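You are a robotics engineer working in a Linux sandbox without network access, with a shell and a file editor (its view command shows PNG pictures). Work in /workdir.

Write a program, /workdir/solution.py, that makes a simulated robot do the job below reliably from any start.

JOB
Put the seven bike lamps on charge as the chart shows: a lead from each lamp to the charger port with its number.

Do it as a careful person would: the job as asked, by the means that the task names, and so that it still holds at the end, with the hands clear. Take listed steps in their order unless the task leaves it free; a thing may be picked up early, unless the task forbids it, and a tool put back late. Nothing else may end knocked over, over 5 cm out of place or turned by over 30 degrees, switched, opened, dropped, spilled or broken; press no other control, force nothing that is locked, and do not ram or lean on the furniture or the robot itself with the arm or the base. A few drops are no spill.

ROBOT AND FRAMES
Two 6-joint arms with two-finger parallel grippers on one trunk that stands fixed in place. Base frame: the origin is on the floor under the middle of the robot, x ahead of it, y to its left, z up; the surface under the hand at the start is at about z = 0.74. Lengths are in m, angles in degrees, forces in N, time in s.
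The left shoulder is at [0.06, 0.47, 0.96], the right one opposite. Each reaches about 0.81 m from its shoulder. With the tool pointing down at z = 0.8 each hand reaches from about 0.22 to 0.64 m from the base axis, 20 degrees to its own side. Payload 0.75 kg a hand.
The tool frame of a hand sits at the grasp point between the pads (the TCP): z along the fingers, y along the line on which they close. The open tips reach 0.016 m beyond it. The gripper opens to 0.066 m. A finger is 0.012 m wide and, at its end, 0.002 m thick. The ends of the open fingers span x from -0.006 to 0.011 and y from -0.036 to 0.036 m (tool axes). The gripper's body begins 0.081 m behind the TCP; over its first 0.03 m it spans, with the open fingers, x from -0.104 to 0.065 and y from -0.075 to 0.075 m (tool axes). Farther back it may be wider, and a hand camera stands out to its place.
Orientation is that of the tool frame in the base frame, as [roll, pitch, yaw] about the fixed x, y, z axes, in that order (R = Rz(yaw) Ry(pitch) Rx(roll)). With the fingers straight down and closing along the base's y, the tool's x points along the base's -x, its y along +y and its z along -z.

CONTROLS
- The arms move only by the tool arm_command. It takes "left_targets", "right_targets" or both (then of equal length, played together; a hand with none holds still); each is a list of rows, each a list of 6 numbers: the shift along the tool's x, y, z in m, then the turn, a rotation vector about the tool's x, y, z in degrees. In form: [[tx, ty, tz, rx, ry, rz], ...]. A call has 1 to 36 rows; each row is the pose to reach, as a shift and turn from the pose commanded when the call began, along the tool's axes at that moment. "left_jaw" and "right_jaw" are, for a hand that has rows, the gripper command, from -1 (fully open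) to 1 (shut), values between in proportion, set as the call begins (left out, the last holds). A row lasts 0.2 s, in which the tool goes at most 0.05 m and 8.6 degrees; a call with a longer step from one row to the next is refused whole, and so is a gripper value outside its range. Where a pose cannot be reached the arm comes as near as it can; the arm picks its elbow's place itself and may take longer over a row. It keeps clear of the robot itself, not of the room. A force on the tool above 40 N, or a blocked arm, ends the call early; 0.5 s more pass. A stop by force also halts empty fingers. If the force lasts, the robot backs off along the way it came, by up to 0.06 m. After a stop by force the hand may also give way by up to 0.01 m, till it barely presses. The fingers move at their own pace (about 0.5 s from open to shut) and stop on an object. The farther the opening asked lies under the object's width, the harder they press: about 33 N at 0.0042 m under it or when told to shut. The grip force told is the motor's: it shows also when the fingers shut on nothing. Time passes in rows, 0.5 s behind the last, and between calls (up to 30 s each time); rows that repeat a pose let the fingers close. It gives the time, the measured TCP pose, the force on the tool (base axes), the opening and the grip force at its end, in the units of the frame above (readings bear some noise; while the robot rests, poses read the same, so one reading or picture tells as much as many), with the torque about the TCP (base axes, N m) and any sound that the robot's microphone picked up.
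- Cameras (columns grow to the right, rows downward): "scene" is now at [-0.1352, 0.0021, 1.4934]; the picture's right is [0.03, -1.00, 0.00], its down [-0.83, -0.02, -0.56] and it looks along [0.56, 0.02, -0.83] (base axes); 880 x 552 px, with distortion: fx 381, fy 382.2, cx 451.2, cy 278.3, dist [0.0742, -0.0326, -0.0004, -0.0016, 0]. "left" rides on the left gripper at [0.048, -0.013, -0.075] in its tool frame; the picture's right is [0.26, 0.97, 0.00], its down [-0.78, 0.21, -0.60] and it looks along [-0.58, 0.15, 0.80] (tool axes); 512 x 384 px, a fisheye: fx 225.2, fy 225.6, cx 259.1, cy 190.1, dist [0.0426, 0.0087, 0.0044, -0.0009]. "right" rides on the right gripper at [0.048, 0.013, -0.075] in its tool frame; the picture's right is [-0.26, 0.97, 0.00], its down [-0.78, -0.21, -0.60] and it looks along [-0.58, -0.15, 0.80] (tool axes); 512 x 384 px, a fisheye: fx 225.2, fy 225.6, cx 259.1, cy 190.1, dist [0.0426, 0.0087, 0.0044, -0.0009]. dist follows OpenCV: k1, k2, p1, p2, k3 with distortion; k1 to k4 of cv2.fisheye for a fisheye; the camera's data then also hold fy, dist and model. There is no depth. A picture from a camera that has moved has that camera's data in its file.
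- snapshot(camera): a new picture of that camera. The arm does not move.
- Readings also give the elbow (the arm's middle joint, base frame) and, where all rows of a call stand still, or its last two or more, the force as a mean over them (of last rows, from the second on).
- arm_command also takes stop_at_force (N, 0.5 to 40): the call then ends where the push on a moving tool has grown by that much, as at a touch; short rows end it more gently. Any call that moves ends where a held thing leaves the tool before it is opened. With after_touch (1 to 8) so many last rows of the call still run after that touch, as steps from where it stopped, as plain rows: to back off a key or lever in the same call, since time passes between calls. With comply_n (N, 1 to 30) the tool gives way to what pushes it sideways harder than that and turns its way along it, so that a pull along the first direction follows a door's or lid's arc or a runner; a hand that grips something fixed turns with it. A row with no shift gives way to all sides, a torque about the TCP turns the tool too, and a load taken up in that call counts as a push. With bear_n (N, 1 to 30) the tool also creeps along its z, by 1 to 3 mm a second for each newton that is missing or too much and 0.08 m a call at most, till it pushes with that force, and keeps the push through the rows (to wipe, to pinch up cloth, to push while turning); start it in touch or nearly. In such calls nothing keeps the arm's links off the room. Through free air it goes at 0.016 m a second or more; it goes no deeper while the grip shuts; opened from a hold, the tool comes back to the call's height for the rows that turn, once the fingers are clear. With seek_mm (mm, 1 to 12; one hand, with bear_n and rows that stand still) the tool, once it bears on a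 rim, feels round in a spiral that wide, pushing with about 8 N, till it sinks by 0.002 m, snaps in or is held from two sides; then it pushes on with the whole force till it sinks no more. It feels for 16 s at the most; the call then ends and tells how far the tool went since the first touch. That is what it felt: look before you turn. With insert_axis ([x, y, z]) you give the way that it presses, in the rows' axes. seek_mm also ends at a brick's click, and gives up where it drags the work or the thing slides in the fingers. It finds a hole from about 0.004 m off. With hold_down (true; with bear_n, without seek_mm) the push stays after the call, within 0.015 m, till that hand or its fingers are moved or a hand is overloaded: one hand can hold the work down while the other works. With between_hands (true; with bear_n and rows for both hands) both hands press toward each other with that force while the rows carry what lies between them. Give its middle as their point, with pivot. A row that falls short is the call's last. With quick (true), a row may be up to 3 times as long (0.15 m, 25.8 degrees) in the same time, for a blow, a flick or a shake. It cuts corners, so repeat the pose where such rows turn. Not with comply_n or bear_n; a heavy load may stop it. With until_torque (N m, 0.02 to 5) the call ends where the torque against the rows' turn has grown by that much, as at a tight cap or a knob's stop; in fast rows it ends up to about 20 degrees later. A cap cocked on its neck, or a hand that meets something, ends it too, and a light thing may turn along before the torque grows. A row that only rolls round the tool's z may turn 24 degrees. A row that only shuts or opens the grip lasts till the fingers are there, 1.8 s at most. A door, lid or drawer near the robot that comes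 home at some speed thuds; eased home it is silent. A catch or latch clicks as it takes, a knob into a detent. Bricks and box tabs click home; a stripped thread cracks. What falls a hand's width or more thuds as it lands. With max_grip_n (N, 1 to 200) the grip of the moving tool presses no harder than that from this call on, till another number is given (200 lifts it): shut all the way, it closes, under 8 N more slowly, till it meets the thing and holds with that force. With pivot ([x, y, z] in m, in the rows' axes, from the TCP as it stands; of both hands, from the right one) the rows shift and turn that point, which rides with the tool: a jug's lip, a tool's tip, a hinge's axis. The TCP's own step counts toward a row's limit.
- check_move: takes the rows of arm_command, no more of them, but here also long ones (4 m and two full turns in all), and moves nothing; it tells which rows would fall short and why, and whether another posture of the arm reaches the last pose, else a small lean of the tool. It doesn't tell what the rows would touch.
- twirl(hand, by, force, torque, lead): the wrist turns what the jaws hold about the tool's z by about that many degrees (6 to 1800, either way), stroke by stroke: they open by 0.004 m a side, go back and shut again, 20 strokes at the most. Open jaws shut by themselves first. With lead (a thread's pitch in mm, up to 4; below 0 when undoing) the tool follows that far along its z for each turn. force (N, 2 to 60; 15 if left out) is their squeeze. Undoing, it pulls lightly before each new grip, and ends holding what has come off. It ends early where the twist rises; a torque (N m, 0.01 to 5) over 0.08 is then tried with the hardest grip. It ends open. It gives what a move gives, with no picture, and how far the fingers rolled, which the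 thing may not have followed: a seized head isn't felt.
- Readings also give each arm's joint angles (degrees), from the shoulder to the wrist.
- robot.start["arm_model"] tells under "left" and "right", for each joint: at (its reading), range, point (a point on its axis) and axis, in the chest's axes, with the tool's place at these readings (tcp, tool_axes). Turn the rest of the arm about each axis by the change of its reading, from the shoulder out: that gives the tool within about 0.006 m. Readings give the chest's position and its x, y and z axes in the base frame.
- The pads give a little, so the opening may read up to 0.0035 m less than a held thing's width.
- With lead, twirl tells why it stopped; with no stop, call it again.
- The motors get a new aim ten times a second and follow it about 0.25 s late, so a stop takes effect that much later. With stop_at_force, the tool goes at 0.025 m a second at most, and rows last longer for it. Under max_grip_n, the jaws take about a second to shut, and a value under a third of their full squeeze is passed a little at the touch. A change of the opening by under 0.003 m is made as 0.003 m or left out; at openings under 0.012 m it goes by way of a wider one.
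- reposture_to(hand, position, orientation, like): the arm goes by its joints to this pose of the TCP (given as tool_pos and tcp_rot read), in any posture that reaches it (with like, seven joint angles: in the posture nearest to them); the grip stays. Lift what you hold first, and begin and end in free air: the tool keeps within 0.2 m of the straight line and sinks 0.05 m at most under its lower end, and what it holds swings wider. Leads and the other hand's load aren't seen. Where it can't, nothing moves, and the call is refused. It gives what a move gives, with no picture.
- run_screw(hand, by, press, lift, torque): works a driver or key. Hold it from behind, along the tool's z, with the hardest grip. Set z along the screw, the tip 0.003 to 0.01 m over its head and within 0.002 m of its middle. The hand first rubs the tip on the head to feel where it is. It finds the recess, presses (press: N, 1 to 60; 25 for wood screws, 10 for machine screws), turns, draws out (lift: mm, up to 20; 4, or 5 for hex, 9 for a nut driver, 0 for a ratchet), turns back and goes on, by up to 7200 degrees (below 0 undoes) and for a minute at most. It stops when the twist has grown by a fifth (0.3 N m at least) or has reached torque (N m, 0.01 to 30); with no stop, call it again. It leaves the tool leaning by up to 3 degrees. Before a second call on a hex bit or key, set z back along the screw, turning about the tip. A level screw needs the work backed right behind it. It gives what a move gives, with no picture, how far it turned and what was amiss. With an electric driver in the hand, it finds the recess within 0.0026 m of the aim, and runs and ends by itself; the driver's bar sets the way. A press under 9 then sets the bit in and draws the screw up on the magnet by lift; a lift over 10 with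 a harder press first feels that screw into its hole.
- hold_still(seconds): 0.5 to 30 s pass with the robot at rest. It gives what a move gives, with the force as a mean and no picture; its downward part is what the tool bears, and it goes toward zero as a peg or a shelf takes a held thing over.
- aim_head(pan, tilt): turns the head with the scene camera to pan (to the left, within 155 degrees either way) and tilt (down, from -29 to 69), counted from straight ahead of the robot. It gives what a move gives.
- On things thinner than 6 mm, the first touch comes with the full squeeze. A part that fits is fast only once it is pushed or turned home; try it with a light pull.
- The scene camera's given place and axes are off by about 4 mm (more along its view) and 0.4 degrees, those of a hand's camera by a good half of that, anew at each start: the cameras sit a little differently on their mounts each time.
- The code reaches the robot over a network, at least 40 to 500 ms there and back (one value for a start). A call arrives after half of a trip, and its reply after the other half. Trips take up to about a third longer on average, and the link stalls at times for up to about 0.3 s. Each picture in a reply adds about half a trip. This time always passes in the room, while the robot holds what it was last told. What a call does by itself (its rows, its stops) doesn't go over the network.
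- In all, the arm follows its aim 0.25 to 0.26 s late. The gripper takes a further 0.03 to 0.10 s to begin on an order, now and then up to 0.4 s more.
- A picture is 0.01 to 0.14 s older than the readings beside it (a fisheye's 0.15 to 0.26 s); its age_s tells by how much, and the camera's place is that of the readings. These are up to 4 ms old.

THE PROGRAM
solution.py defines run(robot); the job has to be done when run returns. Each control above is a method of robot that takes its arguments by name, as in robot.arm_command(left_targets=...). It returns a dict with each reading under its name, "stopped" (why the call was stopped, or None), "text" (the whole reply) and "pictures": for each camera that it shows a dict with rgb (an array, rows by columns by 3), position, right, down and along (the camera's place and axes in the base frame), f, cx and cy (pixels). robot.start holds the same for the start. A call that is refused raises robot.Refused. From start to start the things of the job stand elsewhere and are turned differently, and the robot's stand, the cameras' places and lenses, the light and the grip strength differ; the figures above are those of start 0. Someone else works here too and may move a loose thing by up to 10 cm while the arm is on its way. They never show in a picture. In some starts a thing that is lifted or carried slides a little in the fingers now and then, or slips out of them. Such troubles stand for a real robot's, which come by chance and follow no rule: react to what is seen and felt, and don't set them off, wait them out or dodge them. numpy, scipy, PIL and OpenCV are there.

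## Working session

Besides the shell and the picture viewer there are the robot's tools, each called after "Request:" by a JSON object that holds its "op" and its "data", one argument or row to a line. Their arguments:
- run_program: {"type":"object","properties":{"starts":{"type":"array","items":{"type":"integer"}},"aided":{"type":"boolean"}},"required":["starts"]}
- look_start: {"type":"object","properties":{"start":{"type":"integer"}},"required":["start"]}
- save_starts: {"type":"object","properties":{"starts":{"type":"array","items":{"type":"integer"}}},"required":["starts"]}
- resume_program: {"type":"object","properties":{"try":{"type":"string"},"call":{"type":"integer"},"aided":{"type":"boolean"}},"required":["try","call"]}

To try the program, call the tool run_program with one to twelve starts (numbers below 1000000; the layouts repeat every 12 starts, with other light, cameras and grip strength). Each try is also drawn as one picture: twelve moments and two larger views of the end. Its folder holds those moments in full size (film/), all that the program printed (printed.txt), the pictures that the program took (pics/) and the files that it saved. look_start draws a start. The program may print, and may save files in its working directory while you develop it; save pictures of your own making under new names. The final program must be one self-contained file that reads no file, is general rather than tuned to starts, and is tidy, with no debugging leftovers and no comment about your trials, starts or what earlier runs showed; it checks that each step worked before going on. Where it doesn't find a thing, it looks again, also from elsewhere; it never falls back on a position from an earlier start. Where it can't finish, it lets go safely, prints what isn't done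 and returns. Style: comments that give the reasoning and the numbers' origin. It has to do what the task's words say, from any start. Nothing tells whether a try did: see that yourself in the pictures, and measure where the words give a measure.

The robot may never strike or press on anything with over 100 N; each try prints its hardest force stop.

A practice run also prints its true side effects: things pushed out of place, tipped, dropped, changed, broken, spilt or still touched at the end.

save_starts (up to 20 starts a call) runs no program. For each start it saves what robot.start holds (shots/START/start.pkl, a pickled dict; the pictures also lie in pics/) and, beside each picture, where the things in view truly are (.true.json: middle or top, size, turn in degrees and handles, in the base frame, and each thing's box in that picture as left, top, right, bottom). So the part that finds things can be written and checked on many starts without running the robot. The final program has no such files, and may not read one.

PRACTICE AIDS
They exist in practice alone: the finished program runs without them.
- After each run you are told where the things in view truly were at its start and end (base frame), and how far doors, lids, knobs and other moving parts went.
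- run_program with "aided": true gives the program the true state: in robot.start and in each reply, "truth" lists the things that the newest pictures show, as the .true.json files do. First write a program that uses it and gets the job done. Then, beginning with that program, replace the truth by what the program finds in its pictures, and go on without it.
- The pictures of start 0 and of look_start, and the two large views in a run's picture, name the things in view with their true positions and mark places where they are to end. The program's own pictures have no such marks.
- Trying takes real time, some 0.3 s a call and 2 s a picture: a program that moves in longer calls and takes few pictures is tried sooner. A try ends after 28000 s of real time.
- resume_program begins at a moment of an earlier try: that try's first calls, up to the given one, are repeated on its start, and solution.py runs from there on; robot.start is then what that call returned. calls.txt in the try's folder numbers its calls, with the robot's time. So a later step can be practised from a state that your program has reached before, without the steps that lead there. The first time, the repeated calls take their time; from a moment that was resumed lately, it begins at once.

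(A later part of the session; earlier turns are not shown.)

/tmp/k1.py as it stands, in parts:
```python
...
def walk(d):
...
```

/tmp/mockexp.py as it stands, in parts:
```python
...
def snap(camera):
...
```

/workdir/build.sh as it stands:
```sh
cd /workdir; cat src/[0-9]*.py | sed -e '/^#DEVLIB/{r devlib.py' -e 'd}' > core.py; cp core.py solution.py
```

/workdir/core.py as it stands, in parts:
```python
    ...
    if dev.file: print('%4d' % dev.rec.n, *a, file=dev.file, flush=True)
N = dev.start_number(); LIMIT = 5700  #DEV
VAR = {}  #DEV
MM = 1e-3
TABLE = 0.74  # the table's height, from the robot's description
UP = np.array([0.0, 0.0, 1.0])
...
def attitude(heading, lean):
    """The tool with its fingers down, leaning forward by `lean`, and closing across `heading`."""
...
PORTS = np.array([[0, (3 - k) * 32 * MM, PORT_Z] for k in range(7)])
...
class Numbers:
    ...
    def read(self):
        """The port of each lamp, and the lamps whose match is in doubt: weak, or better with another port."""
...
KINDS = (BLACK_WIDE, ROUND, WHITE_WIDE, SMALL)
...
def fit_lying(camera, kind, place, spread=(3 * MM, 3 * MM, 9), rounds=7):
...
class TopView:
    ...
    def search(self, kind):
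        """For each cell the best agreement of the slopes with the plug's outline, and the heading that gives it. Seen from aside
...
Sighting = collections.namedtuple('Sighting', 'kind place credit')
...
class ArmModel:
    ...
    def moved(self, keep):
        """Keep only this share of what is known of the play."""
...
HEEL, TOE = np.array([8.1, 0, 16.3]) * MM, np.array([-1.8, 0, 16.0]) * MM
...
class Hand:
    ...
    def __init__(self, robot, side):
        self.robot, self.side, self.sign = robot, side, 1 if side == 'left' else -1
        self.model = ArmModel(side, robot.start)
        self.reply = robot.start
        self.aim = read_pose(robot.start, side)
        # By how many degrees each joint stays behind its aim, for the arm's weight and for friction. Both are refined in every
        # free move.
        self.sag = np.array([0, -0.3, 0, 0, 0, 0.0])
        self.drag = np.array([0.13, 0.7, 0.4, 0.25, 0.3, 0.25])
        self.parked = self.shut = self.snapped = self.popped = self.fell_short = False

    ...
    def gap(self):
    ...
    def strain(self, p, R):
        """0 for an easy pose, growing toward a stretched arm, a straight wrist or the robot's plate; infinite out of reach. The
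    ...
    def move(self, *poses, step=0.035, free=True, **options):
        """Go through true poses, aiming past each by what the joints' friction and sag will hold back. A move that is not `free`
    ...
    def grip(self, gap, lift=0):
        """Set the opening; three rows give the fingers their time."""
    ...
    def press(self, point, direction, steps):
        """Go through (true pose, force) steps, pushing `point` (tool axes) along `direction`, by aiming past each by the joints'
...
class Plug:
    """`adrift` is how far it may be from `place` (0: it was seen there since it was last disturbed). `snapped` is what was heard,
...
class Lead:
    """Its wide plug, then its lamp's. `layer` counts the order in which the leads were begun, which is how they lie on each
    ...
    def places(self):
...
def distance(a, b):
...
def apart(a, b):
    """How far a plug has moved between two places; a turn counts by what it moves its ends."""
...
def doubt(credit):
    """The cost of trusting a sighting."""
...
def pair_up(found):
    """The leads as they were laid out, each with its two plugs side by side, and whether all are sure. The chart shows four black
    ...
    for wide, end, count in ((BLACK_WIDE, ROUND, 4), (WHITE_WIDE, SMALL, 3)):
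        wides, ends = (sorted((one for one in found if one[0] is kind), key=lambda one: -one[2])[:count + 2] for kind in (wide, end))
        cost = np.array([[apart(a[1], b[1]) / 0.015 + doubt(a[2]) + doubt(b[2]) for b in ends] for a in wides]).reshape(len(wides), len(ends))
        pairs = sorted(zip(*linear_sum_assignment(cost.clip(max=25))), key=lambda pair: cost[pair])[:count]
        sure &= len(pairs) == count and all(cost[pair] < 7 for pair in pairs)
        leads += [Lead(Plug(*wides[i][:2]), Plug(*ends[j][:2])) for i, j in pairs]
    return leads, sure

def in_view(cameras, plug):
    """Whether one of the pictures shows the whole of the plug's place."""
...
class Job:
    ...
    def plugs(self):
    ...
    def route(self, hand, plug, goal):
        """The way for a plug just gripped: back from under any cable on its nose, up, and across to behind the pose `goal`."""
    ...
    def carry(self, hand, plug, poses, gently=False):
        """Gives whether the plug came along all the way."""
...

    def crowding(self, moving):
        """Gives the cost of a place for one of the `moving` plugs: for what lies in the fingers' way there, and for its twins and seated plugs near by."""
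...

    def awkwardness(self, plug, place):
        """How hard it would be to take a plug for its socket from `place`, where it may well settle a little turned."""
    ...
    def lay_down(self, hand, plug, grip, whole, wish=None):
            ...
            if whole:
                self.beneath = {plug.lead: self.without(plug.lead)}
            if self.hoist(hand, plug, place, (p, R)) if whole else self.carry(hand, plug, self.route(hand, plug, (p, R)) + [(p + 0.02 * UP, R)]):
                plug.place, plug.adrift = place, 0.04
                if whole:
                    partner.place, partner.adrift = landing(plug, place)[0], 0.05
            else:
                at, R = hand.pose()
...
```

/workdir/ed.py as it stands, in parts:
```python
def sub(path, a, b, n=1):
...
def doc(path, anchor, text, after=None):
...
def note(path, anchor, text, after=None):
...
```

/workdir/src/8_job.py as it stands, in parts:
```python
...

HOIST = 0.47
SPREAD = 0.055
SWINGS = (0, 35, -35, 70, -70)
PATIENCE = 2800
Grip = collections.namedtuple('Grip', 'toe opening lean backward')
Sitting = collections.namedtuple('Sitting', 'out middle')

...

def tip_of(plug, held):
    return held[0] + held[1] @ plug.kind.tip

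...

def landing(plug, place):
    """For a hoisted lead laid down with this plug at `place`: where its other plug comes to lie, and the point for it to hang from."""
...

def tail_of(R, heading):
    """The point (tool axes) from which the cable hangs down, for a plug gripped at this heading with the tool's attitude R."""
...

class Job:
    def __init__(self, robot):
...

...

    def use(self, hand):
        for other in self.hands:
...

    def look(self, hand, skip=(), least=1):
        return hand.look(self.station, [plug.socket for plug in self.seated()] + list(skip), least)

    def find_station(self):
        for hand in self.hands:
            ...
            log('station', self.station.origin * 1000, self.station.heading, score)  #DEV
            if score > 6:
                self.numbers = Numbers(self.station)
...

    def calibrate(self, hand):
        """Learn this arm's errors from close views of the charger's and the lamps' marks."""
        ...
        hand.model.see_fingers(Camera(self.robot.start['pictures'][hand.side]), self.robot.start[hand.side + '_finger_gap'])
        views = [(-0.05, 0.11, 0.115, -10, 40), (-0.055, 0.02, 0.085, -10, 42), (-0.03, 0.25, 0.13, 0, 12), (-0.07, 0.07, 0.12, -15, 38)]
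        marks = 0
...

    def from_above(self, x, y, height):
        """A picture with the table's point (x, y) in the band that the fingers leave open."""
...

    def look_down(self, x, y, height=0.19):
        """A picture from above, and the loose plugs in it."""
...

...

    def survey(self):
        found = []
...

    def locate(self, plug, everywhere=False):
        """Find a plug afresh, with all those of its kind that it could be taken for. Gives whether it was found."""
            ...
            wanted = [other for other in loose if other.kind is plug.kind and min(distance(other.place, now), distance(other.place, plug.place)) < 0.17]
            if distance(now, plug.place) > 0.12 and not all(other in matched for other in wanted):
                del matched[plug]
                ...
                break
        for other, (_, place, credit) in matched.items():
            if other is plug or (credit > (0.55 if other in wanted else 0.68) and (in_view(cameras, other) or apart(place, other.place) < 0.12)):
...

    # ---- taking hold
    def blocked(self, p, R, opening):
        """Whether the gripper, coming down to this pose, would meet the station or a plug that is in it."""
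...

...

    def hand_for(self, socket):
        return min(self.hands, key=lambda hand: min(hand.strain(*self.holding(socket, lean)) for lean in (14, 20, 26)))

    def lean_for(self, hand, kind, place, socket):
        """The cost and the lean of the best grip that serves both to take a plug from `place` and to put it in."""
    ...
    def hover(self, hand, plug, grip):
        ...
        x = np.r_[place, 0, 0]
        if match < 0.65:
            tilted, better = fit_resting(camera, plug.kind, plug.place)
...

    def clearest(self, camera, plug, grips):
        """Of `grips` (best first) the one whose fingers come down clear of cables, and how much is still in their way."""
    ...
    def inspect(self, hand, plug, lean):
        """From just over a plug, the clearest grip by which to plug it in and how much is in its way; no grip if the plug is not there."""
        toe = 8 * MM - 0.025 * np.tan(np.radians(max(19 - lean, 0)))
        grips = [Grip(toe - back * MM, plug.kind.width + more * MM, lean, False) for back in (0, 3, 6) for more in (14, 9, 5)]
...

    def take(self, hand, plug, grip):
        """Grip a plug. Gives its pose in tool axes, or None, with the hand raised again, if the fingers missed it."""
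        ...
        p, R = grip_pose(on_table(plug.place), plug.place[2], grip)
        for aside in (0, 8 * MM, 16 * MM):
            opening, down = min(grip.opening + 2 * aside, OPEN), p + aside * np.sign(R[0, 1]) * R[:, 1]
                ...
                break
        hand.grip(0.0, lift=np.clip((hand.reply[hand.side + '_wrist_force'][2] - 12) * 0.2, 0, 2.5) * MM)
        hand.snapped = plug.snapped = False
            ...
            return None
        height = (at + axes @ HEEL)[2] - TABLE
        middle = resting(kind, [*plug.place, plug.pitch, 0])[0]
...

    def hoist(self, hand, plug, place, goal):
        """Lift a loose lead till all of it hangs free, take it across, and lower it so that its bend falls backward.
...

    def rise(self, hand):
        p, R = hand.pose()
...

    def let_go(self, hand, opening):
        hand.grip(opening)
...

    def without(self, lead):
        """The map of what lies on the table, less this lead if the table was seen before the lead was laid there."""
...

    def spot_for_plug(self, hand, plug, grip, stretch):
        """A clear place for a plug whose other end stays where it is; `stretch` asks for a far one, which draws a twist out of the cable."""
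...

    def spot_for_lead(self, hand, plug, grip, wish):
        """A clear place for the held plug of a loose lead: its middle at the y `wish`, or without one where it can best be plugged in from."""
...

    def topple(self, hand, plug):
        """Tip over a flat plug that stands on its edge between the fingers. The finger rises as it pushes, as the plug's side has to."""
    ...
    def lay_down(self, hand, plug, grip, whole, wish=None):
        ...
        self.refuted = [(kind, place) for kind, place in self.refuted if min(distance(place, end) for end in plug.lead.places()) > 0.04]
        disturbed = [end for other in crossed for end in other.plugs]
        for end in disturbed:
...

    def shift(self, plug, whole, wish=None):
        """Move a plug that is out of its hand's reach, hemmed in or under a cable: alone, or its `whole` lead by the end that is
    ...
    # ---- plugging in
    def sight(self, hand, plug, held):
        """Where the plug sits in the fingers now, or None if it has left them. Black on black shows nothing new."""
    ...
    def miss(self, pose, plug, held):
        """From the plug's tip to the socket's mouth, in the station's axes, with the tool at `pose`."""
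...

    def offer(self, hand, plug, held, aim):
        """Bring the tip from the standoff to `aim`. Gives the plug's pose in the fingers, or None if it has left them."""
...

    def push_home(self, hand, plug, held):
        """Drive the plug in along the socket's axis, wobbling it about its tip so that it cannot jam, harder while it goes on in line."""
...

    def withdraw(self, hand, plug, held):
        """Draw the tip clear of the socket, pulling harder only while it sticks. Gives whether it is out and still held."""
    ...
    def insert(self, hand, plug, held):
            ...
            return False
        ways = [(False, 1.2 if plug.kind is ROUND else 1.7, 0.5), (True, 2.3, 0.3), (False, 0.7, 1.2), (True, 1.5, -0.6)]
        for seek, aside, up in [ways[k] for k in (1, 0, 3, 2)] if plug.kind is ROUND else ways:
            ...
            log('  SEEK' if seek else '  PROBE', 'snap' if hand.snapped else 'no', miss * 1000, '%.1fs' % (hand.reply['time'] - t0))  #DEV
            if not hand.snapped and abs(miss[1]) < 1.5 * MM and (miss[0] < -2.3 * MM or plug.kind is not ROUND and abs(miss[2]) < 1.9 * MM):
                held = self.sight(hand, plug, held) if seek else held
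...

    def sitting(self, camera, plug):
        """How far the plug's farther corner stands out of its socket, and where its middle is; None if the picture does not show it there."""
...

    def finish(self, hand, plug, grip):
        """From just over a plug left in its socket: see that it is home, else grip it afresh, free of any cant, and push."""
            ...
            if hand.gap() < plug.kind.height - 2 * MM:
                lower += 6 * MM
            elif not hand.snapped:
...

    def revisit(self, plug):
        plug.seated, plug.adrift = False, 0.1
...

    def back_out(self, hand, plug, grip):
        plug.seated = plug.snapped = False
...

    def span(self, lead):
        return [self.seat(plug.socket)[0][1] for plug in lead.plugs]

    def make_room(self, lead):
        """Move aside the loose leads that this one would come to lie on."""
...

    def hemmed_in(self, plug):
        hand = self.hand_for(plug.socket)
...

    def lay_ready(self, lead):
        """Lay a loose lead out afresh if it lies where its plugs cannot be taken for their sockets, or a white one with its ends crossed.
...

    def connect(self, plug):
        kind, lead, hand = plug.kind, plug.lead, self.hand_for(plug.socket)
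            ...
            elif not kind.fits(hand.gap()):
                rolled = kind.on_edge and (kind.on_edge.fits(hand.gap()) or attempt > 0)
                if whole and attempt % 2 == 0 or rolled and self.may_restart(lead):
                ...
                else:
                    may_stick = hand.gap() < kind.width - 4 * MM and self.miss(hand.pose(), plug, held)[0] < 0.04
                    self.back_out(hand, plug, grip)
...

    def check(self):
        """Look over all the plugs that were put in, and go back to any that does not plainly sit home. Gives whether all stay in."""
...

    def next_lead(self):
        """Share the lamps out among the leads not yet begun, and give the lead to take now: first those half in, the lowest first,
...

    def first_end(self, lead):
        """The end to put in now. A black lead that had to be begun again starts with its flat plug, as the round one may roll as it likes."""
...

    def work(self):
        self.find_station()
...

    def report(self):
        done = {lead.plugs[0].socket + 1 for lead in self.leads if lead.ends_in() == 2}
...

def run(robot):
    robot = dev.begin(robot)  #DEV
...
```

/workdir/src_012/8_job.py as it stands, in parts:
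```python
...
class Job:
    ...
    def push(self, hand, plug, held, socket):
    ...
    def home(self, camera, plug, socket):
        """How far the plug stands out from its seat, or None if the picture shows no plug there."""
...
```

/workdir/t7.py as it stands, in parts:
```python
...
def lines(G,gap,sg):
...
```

```bash
cd /workdir; cat > comments8.py <<'EOF'
from ed import *
sub(J,'''HOIST = 0.47
SPREAD = 0.055
SWINGS = (0, 35, -35, 70, -70)
PATIENCE = 2800
Grip = collections.namedtuple('Grip', 'toe opening lean backward')
Sitting''','''HOIST = 0.47  # from this height a lead hangs free: 0.37 of cable, two plugs and a margin
SPREAD = 0.055  # how far apart a lead's plugs are laid: room for a finger between them
SWINGS = (0, 35, -35, 70, -70)  # the headings at which a plug may be laid down
PATIENCE = 2800  # seconds after which nothing new is begun; the job without mishaps takes about 800
# `toe` is how far ahead of the plug's middle the fingers' toes stand; a `backward` grip has the tool turned half round.
Grip = collections.namedtuple('Grip', 'toe opening lean backward')
Sitting''')
doc(J,"def tip_of(","The plug's tip in tool axes; `held` is its pose in those axes.")
doc(J,"def landing(","For a hoisted lead laid down with this plug at `place`: where its other plug comes to lie, and the point for it to hang from. The wide plug goes on the left, as it lay at first, so that the lead has no twist.")
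doc(J,"def tail_of(","The point (tool axes) from which the cable hangs down, for a plug gripped at this heading with the tool's attitude R. Sleeve and cable stand out stiffly for 45 mm.")
doc(J,"class Job:","""`ports` holds each lamp's port and `refuted` the (kind, place) of sightings that proved false. `busy` maps how much of the table, in cells of 2 mm, is taken by cables and plugs (a little where it is unseen); `beneath` keeps that map from before the last lead was laid down, as long as nothing else has been moved.""")
doc(J,"def use(","The arms share the middle of the table, so one works while the other is parked.")
doc(J,"def look(self, hand","A picture from a hand. Sockets with a plug in them, and those in `skip`, do not serve as marks.")
doc(J,"def find_station(self)","If the station does not show plainly, look again with the head tilted otherwise.")
note(J,"if score > 6:","The three red lamps alone cannot give this much.")
doc(J,"def calibrate(","Learn this arm's errors from close views of the charger's and the lamps' marks. The first view has to show nine marks, so that the row of ports cannot be mistaken by one. 28 marks from three postures fix the hand to about 1 mm.")
note(J,"views = [(-0.05, 0.11","The tool's x, y, z in the station's axes, its heading and its lean; y and heading are mirrored for the right hand.")
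doc(J,"def from_above(","A picture with the table's point (x, y) in the band that the fingers leave open, by the hand that gets there more easily. The camera sits 0.075 behind the grasp point, and that band lies 6.5 degrees ahead of the tool's axis.")
doc(J,"def look_down(","A picture from above with the seated plugs masked, and the loose plugs in it. It also renews the map and the numbers.")
doc(J,"def survey(","Calibrate both arms, find the seven leads and read the numbers; take more pictures while any of them is in doubt.")
doc(J,"def locate(","Find a plug afresh, from more viewpoints until it is sure. All of its kind within 0.17 are looked for with it, as it could be taken for them. Gives whether it was found.")
note(J,"if distance(now, plug.place) > 0.12","So long a move is believed only if none of its twins is missing.")
note(J,"for other, (_, place, credit) in matched.items():","What is seen of the other plugs is kept too, where it is sure enough.")
doc(J,"def blocked(","Whether the gripper, coming down to this pose, would meet the station (0.085 high at most) or a plug that is in it (it stands out by 0.042 with its sleeve).")
doc(J,"def hand_for(","The hand that reaches this socket more easily.")
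doc(J,"def lean_for(","The cost and the lean of the best grip that serves both to take a plug from `place` and to put it in. Under 12 degrees the gripper's body would meet the station; about 16 gives the firmest hold.")
note(J,"if match < 0.65:","A poor match may come of a plug that does not lie flat.")
doc(J,"def clearest(","Of `grips` (best first) the one whose fingers come down clear of cables, and how much is still in their way, in square mm. Up to 3 is noise; a cable right across a finger's way gives over 15.")
note(J,"toe = 8 * MM - 0.025","Gripped well forward, a plug does not pivot under the push. A more upright finger has to stand farther back to clear the station.")
doc(J,"def take(","Grip a plug. Gives its pose in tool axes, or None, with the hand raised again, if the fingers missed it or the opening shows that they hold the other kind.")
note(J,"for aside in (0, 8 * MM, 16 * MM):","Near the robot's plate the arm may refuse to come down; then it comes a little to one side, opened wider. It aims 3 mm into the table, so that the heels surely touch it, which gives the plug's height in the fingers.")
note(J,"hand.grip(0.0, lift=","Closing, the fingers grow longer; where they already press on the table with over 12 N they are eased.")
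note(J,"height = (at + axes @ HEEL)[2] - TABLE","Heels that seem to be within 2 mm of the table are on it, and the rest is the model's error.")
doc(J,"def hoist(","""Lift a loose lead till all of it hangs free, take it across, and lower it so that its bend falls backward. Dragged along the table, its bend would hook those of the others. It pauses before it is lowered, to come to rest, and is lifted less if the arm cannot reach so high. Gives whether it came along all the way.""")
doc(J,"def rise(","Straight up to where the hand clears the station.")
doc(J,"def let_go(","Open, and draw the fingers out along their length, which disturbs the least.")
doc(J,"def without(","The map of what lies on the table, less this lead if the table was seen before the lead was laid there. The older map is widened by 20 mm, by which the other cables may have been pushed since.")
doc(J,"def spot_for_plug(","A clear place for a plug whose other end stays where it is, within the 0.28 that the cable allows; `stretch` asks for a far one, which draws a twist out of the cable. A cable that is nearly taut has to run straight into the plug.")
doc(J,"def spot_for_lead(","A clear place for the held plug of a loose lead, off the other leads and outside the loops of those that are plugged in: with its middle at the y `wish` or beyond, or without one where it can best be plugged in from.")
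doc(J,"def topple(","Tip over a flat plug that stands on its edge between the fingers, to the other side each time. The finger rises as it pushes, as the plug's side has to; a level push would only wedge it against the table.")
note(J,"disturbed = [end for other in crossed","Leads that lay across this one may have been dragged, and are looked for while it is still clear which is which.")
doc(J,"def shift(","Move a plug that is out of its hand's reach, hemmed in or under a cable: alone, or its `whole` lead by the end that is the easier to take. The wide end is better for that, as the other slips more easily from under a lead. For this any hold will do: on the body, on the sleeve (-14 mm) or on the cable (-35 mm). Gives whether it was gripped.")
doc(J,"def sight(","Where the plug sits in the fingers now, or None if it has left them. It is looked for near its last pose first, and farther off only on a clearly better match, for black on black shows little.")
doc(J,"def offer(","Bring the tip from the standoff to `aim`. The last 22 mm go forward only and ever more slowly, as the joints' friction would make the hand sag at a reversal. Gives the plug's pose in the fingers, or None if it has left them.")
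doc(J,"def push_home(","Drive the plug in along the socket's axis, wobbling it about its tip by a few degrees so that it cannot jam. The force is raised only while the tip goes on in line and is in by 3 mm; pushed harder beside the socket, the plug would fold in the fingers. At the end the load is taken off.")
doc(J,"def withdraw(","Draw the tip clear of the socket, pulling harder only while it sticks, and never with the 40 N that stop the robot. Gives whether it is out and still held.")
note(J,"ways = [(False, 1.2 if plug.kind","""Four tries of (by the robot's spiral search, mm toward the arm's own side, mm up). A tip that misses slides away from the shoulder and down, so it starts on the other side and slides in. The flat tongues mostly find their way by that alone; the round one has less room and gets the search first.""")
note(J,"if not hand.snapped and abs(miss[1]) < 1.5","The tip is driven on only if it has stayed in line, which on the bare face it does not.")
doc(J,"def sitting(","How far the plug's farther corner stands out of its socket, and where its middle is; None if the picture does not show it there. It is fitted as home, half out, and canted to either side.")
doc(J,"def finish(","From just over a plug left in its socket: see that it is home, else grip it afresh, free of any cant, and push. The picture tells the gap to about 1 mm, so it is trusted the less the fresher the snap. A plug that will not go home is taken out.")
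note(J,"lower += 6 * MM","The fingers have shut over it: it droops.")
doc(J,"def revisit(","Go back to a plug that may not be home.")
doc(J,"def back_out(","Lay down a plug that did not go in.")
doc(J,"def span(","The y of a lead's two sockets.")
doc(J,"def make_room(","Move aside the loose leads that this one would come to lie on. A white one has to wait till all the black ones are in, so it is taken clear of all their loops at once.")
doc(J,"def hemmed_in(","Whether a look from just over the plug shows no room for the fingers.")
doc(J,"def lay_ready(","""Lay a loose lead out afresh if it lies where its plugs cannot be taken for their sockets, or a white one with its ends crossed. This is the last time that it can be lifted whole, so after that the plug that is to go in second is inspected too, and the spread corrected by what came of it. Then draw back that plug if the cable would swing it under a seated one.""")
doc(J,"def connect(","Find a plug, take it and put it in; what is in the way of that is put right first, and it is found again after each mishap.")
note(J,"rolled = kind.on_edge and","The opening shows that the plug is held on its edge or askew, as its cable is twisted. A loose lead is hung up to lose the twist, and a half-plugged one begun again; else the plug is laid down and tipped over.")
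note(J,"may_stick = hand.gap()","A plug that left the fingers at the socket may have stayed in it.")
doc(J,"def check(","Look over all the plugs that were put in, and go back to any that does not plainly sit home, for a pull on a cable can lever one out without a sound. Gives whether all stay in.")
doc(J,"def next_lead(","Share the lamps out among the leads not yet begun, and give the lead to take now: first those half in, the lowest first, then the black ones. One that has met with four setbacks waits for the others, and after twelve it is left.")
doc(J,"def first_end(","The end to put in now; other things equal, the wide one. A black lead that had to be begun again always starts with that, as the round one may roll as it likes.")
doc(J,"def work(","Go on till a last look shows every plug home.")
doc(J,"def report(","Say what is left undone.")
doc(J,"def run(","Whatever ends the work, the hands let go and the outcome is told.")
EOF
cp src/8_job.py /tmp/8_job_pre.py; python comments8.py && sh build.sh; awk 'length>140 && !/#DEV/ {print FILENAME": "FNR": "length}' src/*.py | wc -l;  awk 'length>140 && !/#DEV/ {print FILENAME": "FNR": "$0}' src/*.py
```

```text
20
src/1_geometry.py: 102:         self.shade = {False: cv2.GaussianBlur(self.grey, (0, 0), 0.6), True: -cv2.GaussianBlur(self.rgb.min(2).astype(np.float32), (0, 0), 0.6)}
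src/3_station.py: 8: DIGITS = PORTS + np.array([[0, y, z] for y, z in ((.2, 18.7), (.5, 19), (-.5, 19.3), (-.5, 19.2), (.2, 19.6), (.4, 19.1), (-.2, 21.1))]) * MM
src/3_station.py: 64:     layers = [(weight * camera.sample(np.stack([X, Y, np.full_like(X, TABLE + points[0, 2])], -1), image), points) for image, weight, points in probes]
src/6_hand.py: 170:         self.send([forward(self.side, self.model.joints_for(*pose) + lag + self.GIVE * (levers @ direction) * force) for pose, force in steps])
src/6_hand.py: 176:             self.move((np.r_[p[:2], max(p[2], TABLE + 0.12)], R), (np.array([0.32, self.sign * 0.38, TABLE + 0.19]), attitude(0, 0)), step=0.045)
src/7_track.py: 43:         cost = np.array([[apart(a[1], b[1]) / 0.015 + doubt(a[2]) + doubt(b[2]) for b in ends] for a in wides]).reshape(len(wides), len(ends))
src/7_track.py: 71:                 cost[i, j] = moved - (0 if strikes else 10 * np.exp(-(d / 0.006) ** 2)) + doubt(credit) - np.clip(50 * (credit - 0.62), 0, 10)
src/8_job.py: 149:         return [(x - back, y + side * aside, height) for back, height, asides in ((0.15, 0.19, (0.07, 0.21, 0.35)), (0.07, 0.13, (0.05, 0.15, 0.25, 0.35)), (0.24, 0.19, (0.1, 0.3)))
src/8_job.py: 189:             wanted = [other for other in loose if other.kind is plug.kind and min(distance(other.place, now), distance(other.place, plug.place)) < 0.17]
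src/8_job.py: 198:             if other is plug or (credit > (0.55 if other in wanted else 0.68) and (in_view(cameras, other) or apart(place, other.place) < 0.12)):
src/8_job.py: 240:         place, match = max((fit_lying(camera, plug.kind, plug.place, (s * MM, s * MM, 2 * s), 9) for s in (1.5, 3.5)), key=lambda fit: fit[1])
src/8_job.py: 366:         """Gives the cost of a place for one of the `moving` plugs: for what lies in the fingers' way there, and for its twins and seated plugs near by."""
src/8_job.py: 389:             cost = crowding(plug, np.array([x, y])) + 8 * step + 100 * max(0.03 - step, 0) + 60 * max(length - 0.28, 0) + 40 * stretch * max(0.26 - length, 0)
src/8_job.py: 391:             spots += [(cost + abs(swing) / 12 + taut * max(abs(wrap(away - swing)) - 55, 0) / 7, np.array([x, y, swing])) for swing in SWINGS]
src/8_job.py: 392:         return cheapest(spots, plug.place, lambda place: 0.5 * hand.strain(*grip_pose(on_table(place), place[2], grip)), lambda place: self.awkwardness(plug, place))
src/8_job.py: 444:             if self.hoist(hand, plug, place, (p, R)) if whole else self.carry(hand, plug, self.route(hand, plug, (p, R)) + [(p + 0.02 * UP, R)]):
src/8_job.py: 482:                     options.append((hand.strain(p, R) + there + ((lean - 22) / 12) ** 2 + 6 * backward + (5 * MM - toe) / (8 * MM) + unsure, end, hand, grip))
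src/8_job.py: 493:         grips = [grip._replace(toe=(toe - 10 * grip.backward) * MM, opening=plug.kind.width + more * MM) for toe in toes for more in (14, 9, 5)]
src/8_job.py: 584:             hand.press(tip_of(plug, held), -self.station.inward, [((p - k * 8 * MM * self.station.inward, R), k * force) for k in (0.25, 0.5, 0.75, 1, 1)])
src/8_job.py: 627:         fits = [fit_plug(camera, plug.kind, pose, [out, 0, 0, -1, yaw], [1.8, 1, 0.3, 1.5, 2.5], 10) for out, yaw in ((1, 0), (4.5, 0), (3.5, 9), (3.5, -9))]
```

```bash
cd /workdir; cat > wrap1.py <<'EOF'
from ed import *
doc(J,"def lean_for(","The cost and the lean of the best grip that serves both to take a plug from `place` and to put it in. The arms need some lean to reach the sockets, but the more there is, the less of the fingertip lies on the plug.")
sub(J,"        # Closing, the fingers grow longer; where they already press on the table with over 12 N they are eased.\n","        # Fingers that press on the table with over 12 N are eased as they close, so that they can slide on it.\n")
doc(J,"def crowding(","Gives the cost of a place for one of the `moving` plugs: for what lies in the fingers' way there, and for its twins and seated plugs near by.")
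sub(G,"0.6), True: -cv2","0.6),\n                      True: -cv2")
sub(S,"DIGITS = PORTS + np.array([[0, y, z] for y, z in ((.2, 18.7), (.5, 19), (-.5, 19.3), (-.5, 19.2), (.2, 19.6), (.4, 19.1), (-.2, 21.1))]) * MM",
 "DIGITS = PORTS + np.c_[np.zeros(7), [0.2, 0.5, -0.5, -0.5, 0.2, 0.4, -0.2], [18.7, 19, 19.3, 19.2, 19.6, 19.1, 21.1]] * MM")
sub(S,", image), points) for image, weight",", image), points)\n              for image, weight")
sub(H,"* force) for pose, force in steps])","* force)\n                   for pose, force in steps])")
sub(H,"""            self.move((np.r_[p[:2], max(p[2], TABLE + 0.12)], R), (np.array([0.32, self.sign * 0.38, TABLE + 0.19]), attitude(0, 0)), step=0.045)""",
"""            rest = np.array([0.32, self.sign * 0.38, TABLE + 0.19]), attitude(0, 0)
            self.move((np.r_[p[:2], max(p[2], TABLE + 0.12)], R), rest, step=0.045)""")
sub(T,"""        wides, ends = (sorted((one for one in found if one[0] is kind), key=lambda one: -one[2])[:count + 2] for kind in (wide, end))
        cost = np.array([[apart(a[1], b[1]) / 0.015 + doubt(a[2]) + doubt(b[2]) for b in ends] for a in wides]).reshape(len(wides), len(ends))
""","""        wides, ends = (sorted((one for one in found if one.kind is kind), key=lambda one: -one.credit)[:count + 2]
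                       for kind in (wide, end))
        cost = np.reshape([apart(a.place, b.place) / 0.015 + doubt(a.credit) + doubt(b.credit) for a in wides for b in ends],
                          (len(wides), len(ends)))
""")
sub(T,"Lead(Plug(*wides[i][:2]), Plug(*ends[j][:2]))","Lead(Plug(wide, wides[i].place), Plug(end, ends[j].place))")
sub(T,"""                cost[i, j] = moved - (0 if strikes else 10 * np.exp(-(d / 0.006) ** 2)) + doubt(credit) - np.clip(50 * (credit - 0.62), 0, 10)
""","""                unmoved = 0 if strikes else 10 * np.exp(-(d / 0.006) ** 2)
                cost[i, j] = moved - unmoved + doubt(credit) - np.clip(50 * (credit - 0.62), 0, 10)
""")
sub(J,"""        return [(x - back, y + side * aside, height) for back, height, asides in ((0.15, 0.19, (0.07, 0.21, 0.35)), (0.07, 0.13, (0.05, 0.15, 0.25, 0.35)), (0.24, 0.19, (0.1, 0.3)))
                for side in (1, -1) for aside in asides]""","""        rows = (0.15, 0.19, (0.07, 0.21, 0.35)), (0.07, 0.13, (0.05, 0.15, 0.25, 0.35)), (0.24, 0.19, (0.1, 0.3))
        return [(x - back, y + side * aside, height) for back, height, asides in rows for side in (1, -1) for aside in asides]""")
sub(J,"if other.kind is plug.kind and min(distance(other.place, now)","if other.kind is plug.kind\n                      and min(distance(other.place, now)")
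sub(J,"""            if other is plug or (credit > (0.55 if other in wanted else 0.68) and (in_view(cameras, other) or apart(place, other.place) < 0.12)):
""","""            plausible = in_view(cameras, other) or apart(place, other.place) < 0.12
            if other is plug or (plausible and credit > (0.55 if other in wanted else 0.68)):
""")
sub(J,"""        place, match = max((fit_lying(camera, plug.kind, plug.place, (s * MM, s * MM, 2 * s), 9) for s in (1.5, 3.5)), key=lambda fit: fit[1])
""","""        fits = [fit_lying(camera, plug.kind, plug.place, (s * MM, s * MM, 2 * s), 9) for s in (1.5, 3.5)]
        place, match = max(fits, key=lambda fit: fit[1])
""")
sub(J,"+ 100 * max(0.03 - step, 0) + 60 * max(length","+ 100 * max(0.03 - step, 0) \\\n                + 60 * max(length")
sub(J,"np.array([x, y, swing])) for swing in SWINGS]","np.array([x, y, swing]))\n                      for swing in SWINGS]")
sub(J,"place[2], grip)), lambda place: self.awkwardness(plug, place))","place[2], grip)),\n                        lambda place: self.awkwardness(plug, place))")
sub(J,"""                self.beneath = {plug.lead: self.without(plug.lead)}
            if self.hoist(hand, plug, place, (p, R)) if whole else self.carry(hand, plug, self.route(hand, plug, (p, R)) + [(p + 0.02 * UP, R)]):
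""","""                self.beneath = {plug.lead: self.without(plug.lead)}
                arrived = self.hoist(hand, plug, place, (p, R))
            else:
                arrived = self.carry(hand, plug, self.route(hand, plug, (p, R)) + [(p + 0.02 * UP, R)])
            if arrived:
""")
sub(J,"""                    options.append((hand.strain(p, R) + there + ((lean - 22) / 12) ** 2 + 6 * backward + (5 * MM - toe) / (8 * MM) + unsure, end, hand, grip))
""","""                    weak = ((lean - 22) / 12) ** 2 + 6 * backward + (5 * MM - toe) / (8 * MM)
                    options.append((hand.strain(p, R) + there + weak + unsure, end, hand, grip))
""")
sub(J,"opening=plug.kind.width + more * MM) for toe in toes","opening=plug.kind.width + more * MM)\n                 for toe in toes")
sub(J,"""            hand.press(tip_of(plug, held), -self.station.inward, [((p - k * 8 * MM * self.station.inward, R), k * force) for k in (0.25, 0.5, 0.75, 1, 1)])
""","""            steps = [((p - k * 8 * MM * self.station.inward, R), k * force) for k in (0.25, 0.5, 0.75, 1, 1)]
            hand.press(tip_of(plug, held), -self.station.inward, steps)
""")
sub(J,"[1.8, 1, 0.3, 1.5, 2.5], 10) for out, yaw","[1.8, 1, 0.3, 1.5, 2.5], 10)\n                for out, yaw")
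EOF
python wrap1.py && sh build.sh; awk 'length>140 && !/#DEV/ {print FILENAME": "FNR": "$0}' src/*.py
cat > final.py <<'EOF'
"""core.py -> final/solution.py without the dev lines."""
import re, glob, sys
L=[l for f in sorted(glob.glob('/workdir/src/[0-9]*.py')) for l in open(f).read().rstrip('\n').split('\n')+[''] if '#DEV' not in l]
t=re.sub(r'\n{3,}','\n\n','\n'.join(L)).strip('\n')
blocks=t.split('\n\n'); out=blocks[0]
def top(b): return re.search(r'^(def|class) ',b,re.M) or b.startswith('# ---')
indef=False
for b in blocks[1:]:
    nested=b.startswith(' ')
    out+=('\n\n\n' if not nested and (top(b) or indef) else '\n\n')+b
    if not nested: indef=bool(re.search(r'^(def|class) ',b,re.M))
open(sys.argv[1] if len(sys.argv)>1 else '/workdir/final_solution.py','w').write(out+'\n')
EOF
python final.py; python - <<'EOF'
import ast,difflib
def norm(p):
    t=ast.parse(open(p).read())
    for n in ast.walk(t):
        if isinstance(n,(ast.FunctionDef,ast.ClassDef,ast.Module)) and n.body and isinstance(n.body[0],ast.Expr) and isinstance(getattr(n.body[0],'value',None),ast.Constant) and isinstance(n.body[0].value.value,str):
            n.body=n.body[1:] or [ast.Pass()]
    return ast.unparse(t).split('\n')
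for l in difflib.unified_diff(norm('/workdir/core_pre.py'),norm('/workdir/core.py'),n=0,lineterm=''):
    if not l.startswith('@@'): print(l[:200])
EOF
wc final_solution.py; grep -n "log(\|dev\.\|LIMIT\|t0\b" final_solution.py
```

```text
--- 
+++ 
+import cv2
-import cv2
+UP = np.array([0.0, 0.0, 1.0])
-UP = np.array([0.0, 0.0, 1.0])
-        between = (cloud[:, None] + cloud[None]).reshape(-1, 3) / 2 if len(cloud) < 20 else cloud
-        ring = cv2.convexHull(np.round(camera.project(p + between @ R.T) * 16).astype(np.int32))
+        points = (cloud[:, None] + cloud[None]).reshape(-1, 3) / 2 if len(cloud) < 20 else cloud
+        ring = cv2.convexHull(np.round(camera.project(p + points @ R.T) * 16).astype(np.int32))
-DIGITS = PORTS + np.array([[0, y, z] for y, z in ((0.2, 18.7), (0.5, 19), (-0.5, 19.3), (-0.5, 19.2), (0.2, 19.6), (0.4, 19.1), (-0.2, 21.1))]) * MM
+DIGITS = PORTS + np.c_[np.zeros(7), [0.2, 0.5, -0.5, -0.5, 0.2, 0.4, -0.2], [18.7, 19, 19.3, 19.2, 19.6, 19.1, 21.1]] * MM
-        self.match = match
-        return slope / np.hypot(np.linalg.norm(slope, axis=2), faintness(self.camera, white, cv2.blur(np.abs(level), (41, 41))))[..., None]
+        faint = faintness(self.camera, white, cv2.blur(np.abs(level), (41, 41)))
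+        return slope / np.hypot(np.linalg.norm(slope, axis=2), faint)[..., None]
-        return match > 0.5
-            self.move((np.r_[p[:2], max(p[2], TABLE + 0.12)], R), (np.array([0.32, self.sign * 0.38, TABLE + 0.19]), attitude(0, 0)), step=0.045)
+            rest = (np.array([0.32, self.sign * 0.38, TABLE + 0.19]), attitude(0, 0))
+            self.move((np.r_[p[:2], max(p[2], TABLE + 0.12)], R), rest, step=0.045)
-        wides, ends = (sorted((one for one in found if one[0] is kind), key=lambda one: -one[2])[:count + 2] for kind in (wide, end))
-        cost = np.array([[apart(a[1], b[1]) / 0.015 + doubt(a[2]) + doubt(b[2]) for b in ends] for a in wides]).reshape(len(wides), len(ends))
+        wides, ends = (sorted((one for one in found if one.kind is kind), key=lambda one: -one.credit)[:count + 2] for kind in (wide, end))
+        cost = np.reshape([apart(a.place, b.place) / 0.015 + doubt(a.credit) + doubt(b.credit) for a in wides for b in ends], (len(wides), len(ends)))
-        leads += [Lead(Plug(*wides[i][:2]), Plug(*ends[j][:2])) for i, j in pairs]
+        leads += [Lead(Plug(wide, wides[i].place), Plug(end, ends[j].place)) for i, j in pairs]
-                cost[i, j] = moved - (0 if strikes else 10 * np.exp(-(d / 0.006) ** 2)) + doubt(credit) - np.clip(50 * (credit - 0.62), 0, 10)
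+                unmoved = 0 if strikes else 10 * np.exp(-(d / 0.006) ** 2)
+                cost[i, j] = moved - unmoved + doubt(credit) - np.clip(50 * (credit - 0.62), 0, 10)
-        return [(x - back, y + side * aside, height) for back, height, asides in ((0.15, 0.19, (0.07, 0.21, 0.35)), (0.07, 0.13, (0.05, 0.15, 0.25, 0.35)), (0.24, 0.19, (0.1, 0.3))) for side in (1, -
+        rows = ((0.15, 0.19, (0.07, 0.21, 0.35)), (0.07, 0.13, (0.05, 0.15, 0.25, 0.35)), (0.24, 0.19, (0.1, 0.3)))
+        return [(x - back, y + side * aside, height) for back, height, asides in rows for side in (1, -1) for aside in asides]
-            if other is plug or (credit > (0.55 if other in wanted else 0.68) and (in_view(cameras, other) or apart(place, other.place) < 0.12)):
+            plausible = in_view(cameras, other) or apart(place, other.place) < 0.12
+            if other is plug or (plausible and credit > (0.55 if other in wanted else 0.68)):
-        place, match = max((fit_lying(camera, plug.kind, plug.place, (s * MM, s * MM, 2 * s), 9) for s in (1.5, 3.5)), key=lambda fit: fit[1])
+        fits = [fit_lying(camera, plug.kind, plug.place, (s * MM, s * MM, 2 * s), 9) for s in (1.5, 3.5)]
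+        place, match = max(fits, key=lambda fit: fit[1])
-            if self.hoist(hand, plug, place, (p, R)) if whole else self.carry(hand, plug, self.route(hand, plug, (p, R)) + [(p + 0.02 * UP, R)]):
+                arrived = self.hoist(hand, plug, place, (p, R))
+            else:
+                arrived = self.carry(hand, plug, self.route(hand, plug, (p, R)) + [(p + 0.02 * UP, R)])
+            if arrived:
-                    options.append((hand.strain(p, R) + there + ((lean - 22) / 12) ** 2 + 6 * backward + (5 * MM - toe) / (8 * MM) + unsure, end, hand, grip))
+                    weak = ((lean - 22) / 12) ** 2 + 6 * backward + (5 * MM - toe) / (8 * MM)
+                    options.append((hand.strain(p, R) + there + weak + unsure, end, hand, grip))
-            hand.press(tip_of(plug, held), -self.station.inward, [((p - k * 8 * MM * self.station.inward, R), k * force) for k in (0.25, 0.5, 0.75, 1, 1)])
+            steps = [((p - k * 8 * MM * self.station.inward, R), k * force) for k in (0.25, 0.5, 0.75, 1, 1)]
+            hand.press(tip_of(plug, held), -self.station.inward, steps)
  2011  15745 113997 final_solution.py
731:                rank = np.where(fits & (d2 < 12), d2 + np.log(np.linalg.det(S))[:, None], np.inf)
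```

```bash
cd /workdir; python - <<'EOF'
from ed import *
sub(H,"        self.reply = robot.start\n","        self.reply, self.marks = robot.start, []\n")
EOF
sh build.sh; python final.py; (timeout 560 python fuzz.py 0 3 > /tmp/f1.txt 2>&1 &) ; timeout 560 python fuzz.py 3 6 final_solution.py > /tmp/f2.txt 2>&1; sleep 5; cat /tmp/f1.txt /tmp/f2.txt
```

```text
All seven lamps are on charge.
sim 636 {} real 4
seed 0 bad 0 calls 310 sim 636
  cpu 4
Setback: a white wide plug does not lie flat
Setback: a small flat plug does not lie flat
All seven lamps are on charge.
sim 976 {} real 10
seed 1 bad 0.2 calls 462 sim 976
  cpu 6
Setback: a small flat plug does not lie flat
All seven lamps are on charge.
sim 1426 {} real 20
seed 2 bad 0.5 calls 660 sim 1427
  cpu 10
All seven lamps are on charge.
seed 3 bad 0 calls 282 sim 569
  cpu 4
All seven lamps are on charge.
seed 4 bad 0.2 calls 351 sim 711
  cpu 5
All seven lamps are on charge.
seed 5 bad 0.5 calls 809 sim 1755
  cpu 10
```

```bash
cd /workdir; (timeout 560 python fuzz.py 6 21 > /tmp/f1.txt 2>&1 &) ; timeout 560 python fuzz.py 21 36 final_solution.py > /tmp/f2.txt 2>&1; sleep 15; cat /tmp/f1.txt /tmp/f2.txt | grep -v "Setback\|cpu\|^sim\|^seed" | sort | uniq -c
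python - <<'EOF'
import core as a, core_pre as b, numpy as np
print(np.abs(a.MARKS-b.MARKS).max(), a.pair_up([]))
f=[(k,np.array([.45,y,0]),.8) for k,y in ((0,.3),(1,.26),(2,.2),(3,.16),(0,.1))]
for m in (a,b):
    L,s=m.pair_up([m.Sighting(m.KINDS[k],p,c) for k,p,c in f]); print([(l.plugs[0].kind.name,l.plugs[1].kind.name,l.places()) for l in L],s)
EOF
rm -rf src_026; cp -r src src_026; cp core.py core026.py; df -h /workdir | tail -1; du -sh runs
```

```text
     30 All seven lamps are on charge.
0.0 ([], False)
[('black wide', 'round', [array([0.5, 0.3, 0. ]), array([0.5, 0.3, 0. ])]), ('white wide', 'small flat', [array([0.5, 0.2, 0. ]), array([0.5, 0.2, 0. ])])] False
[('black wide', 'round', [array([0.5, 0.3, 0. ]), array([0.5, 0.3, 0. ])]), ('white wide', 'small flat', [array([0.5, 0.2, 0. ]), array([0.5, 0.2, 0. ])])] False
/dev/vda        252G   21G   62G  25% /
18G	runs
```

```bash
cd /workdir; sed -i 's/LIMIT = 5700/LIMIT = 7200/' src/1_geometry.py; sh build.sh; cp core.py core026.py; grep -n "LIMIT =" solution.py
```

```text
59:N = dev.start_number(); LIMIT = 7200  #DEV
```

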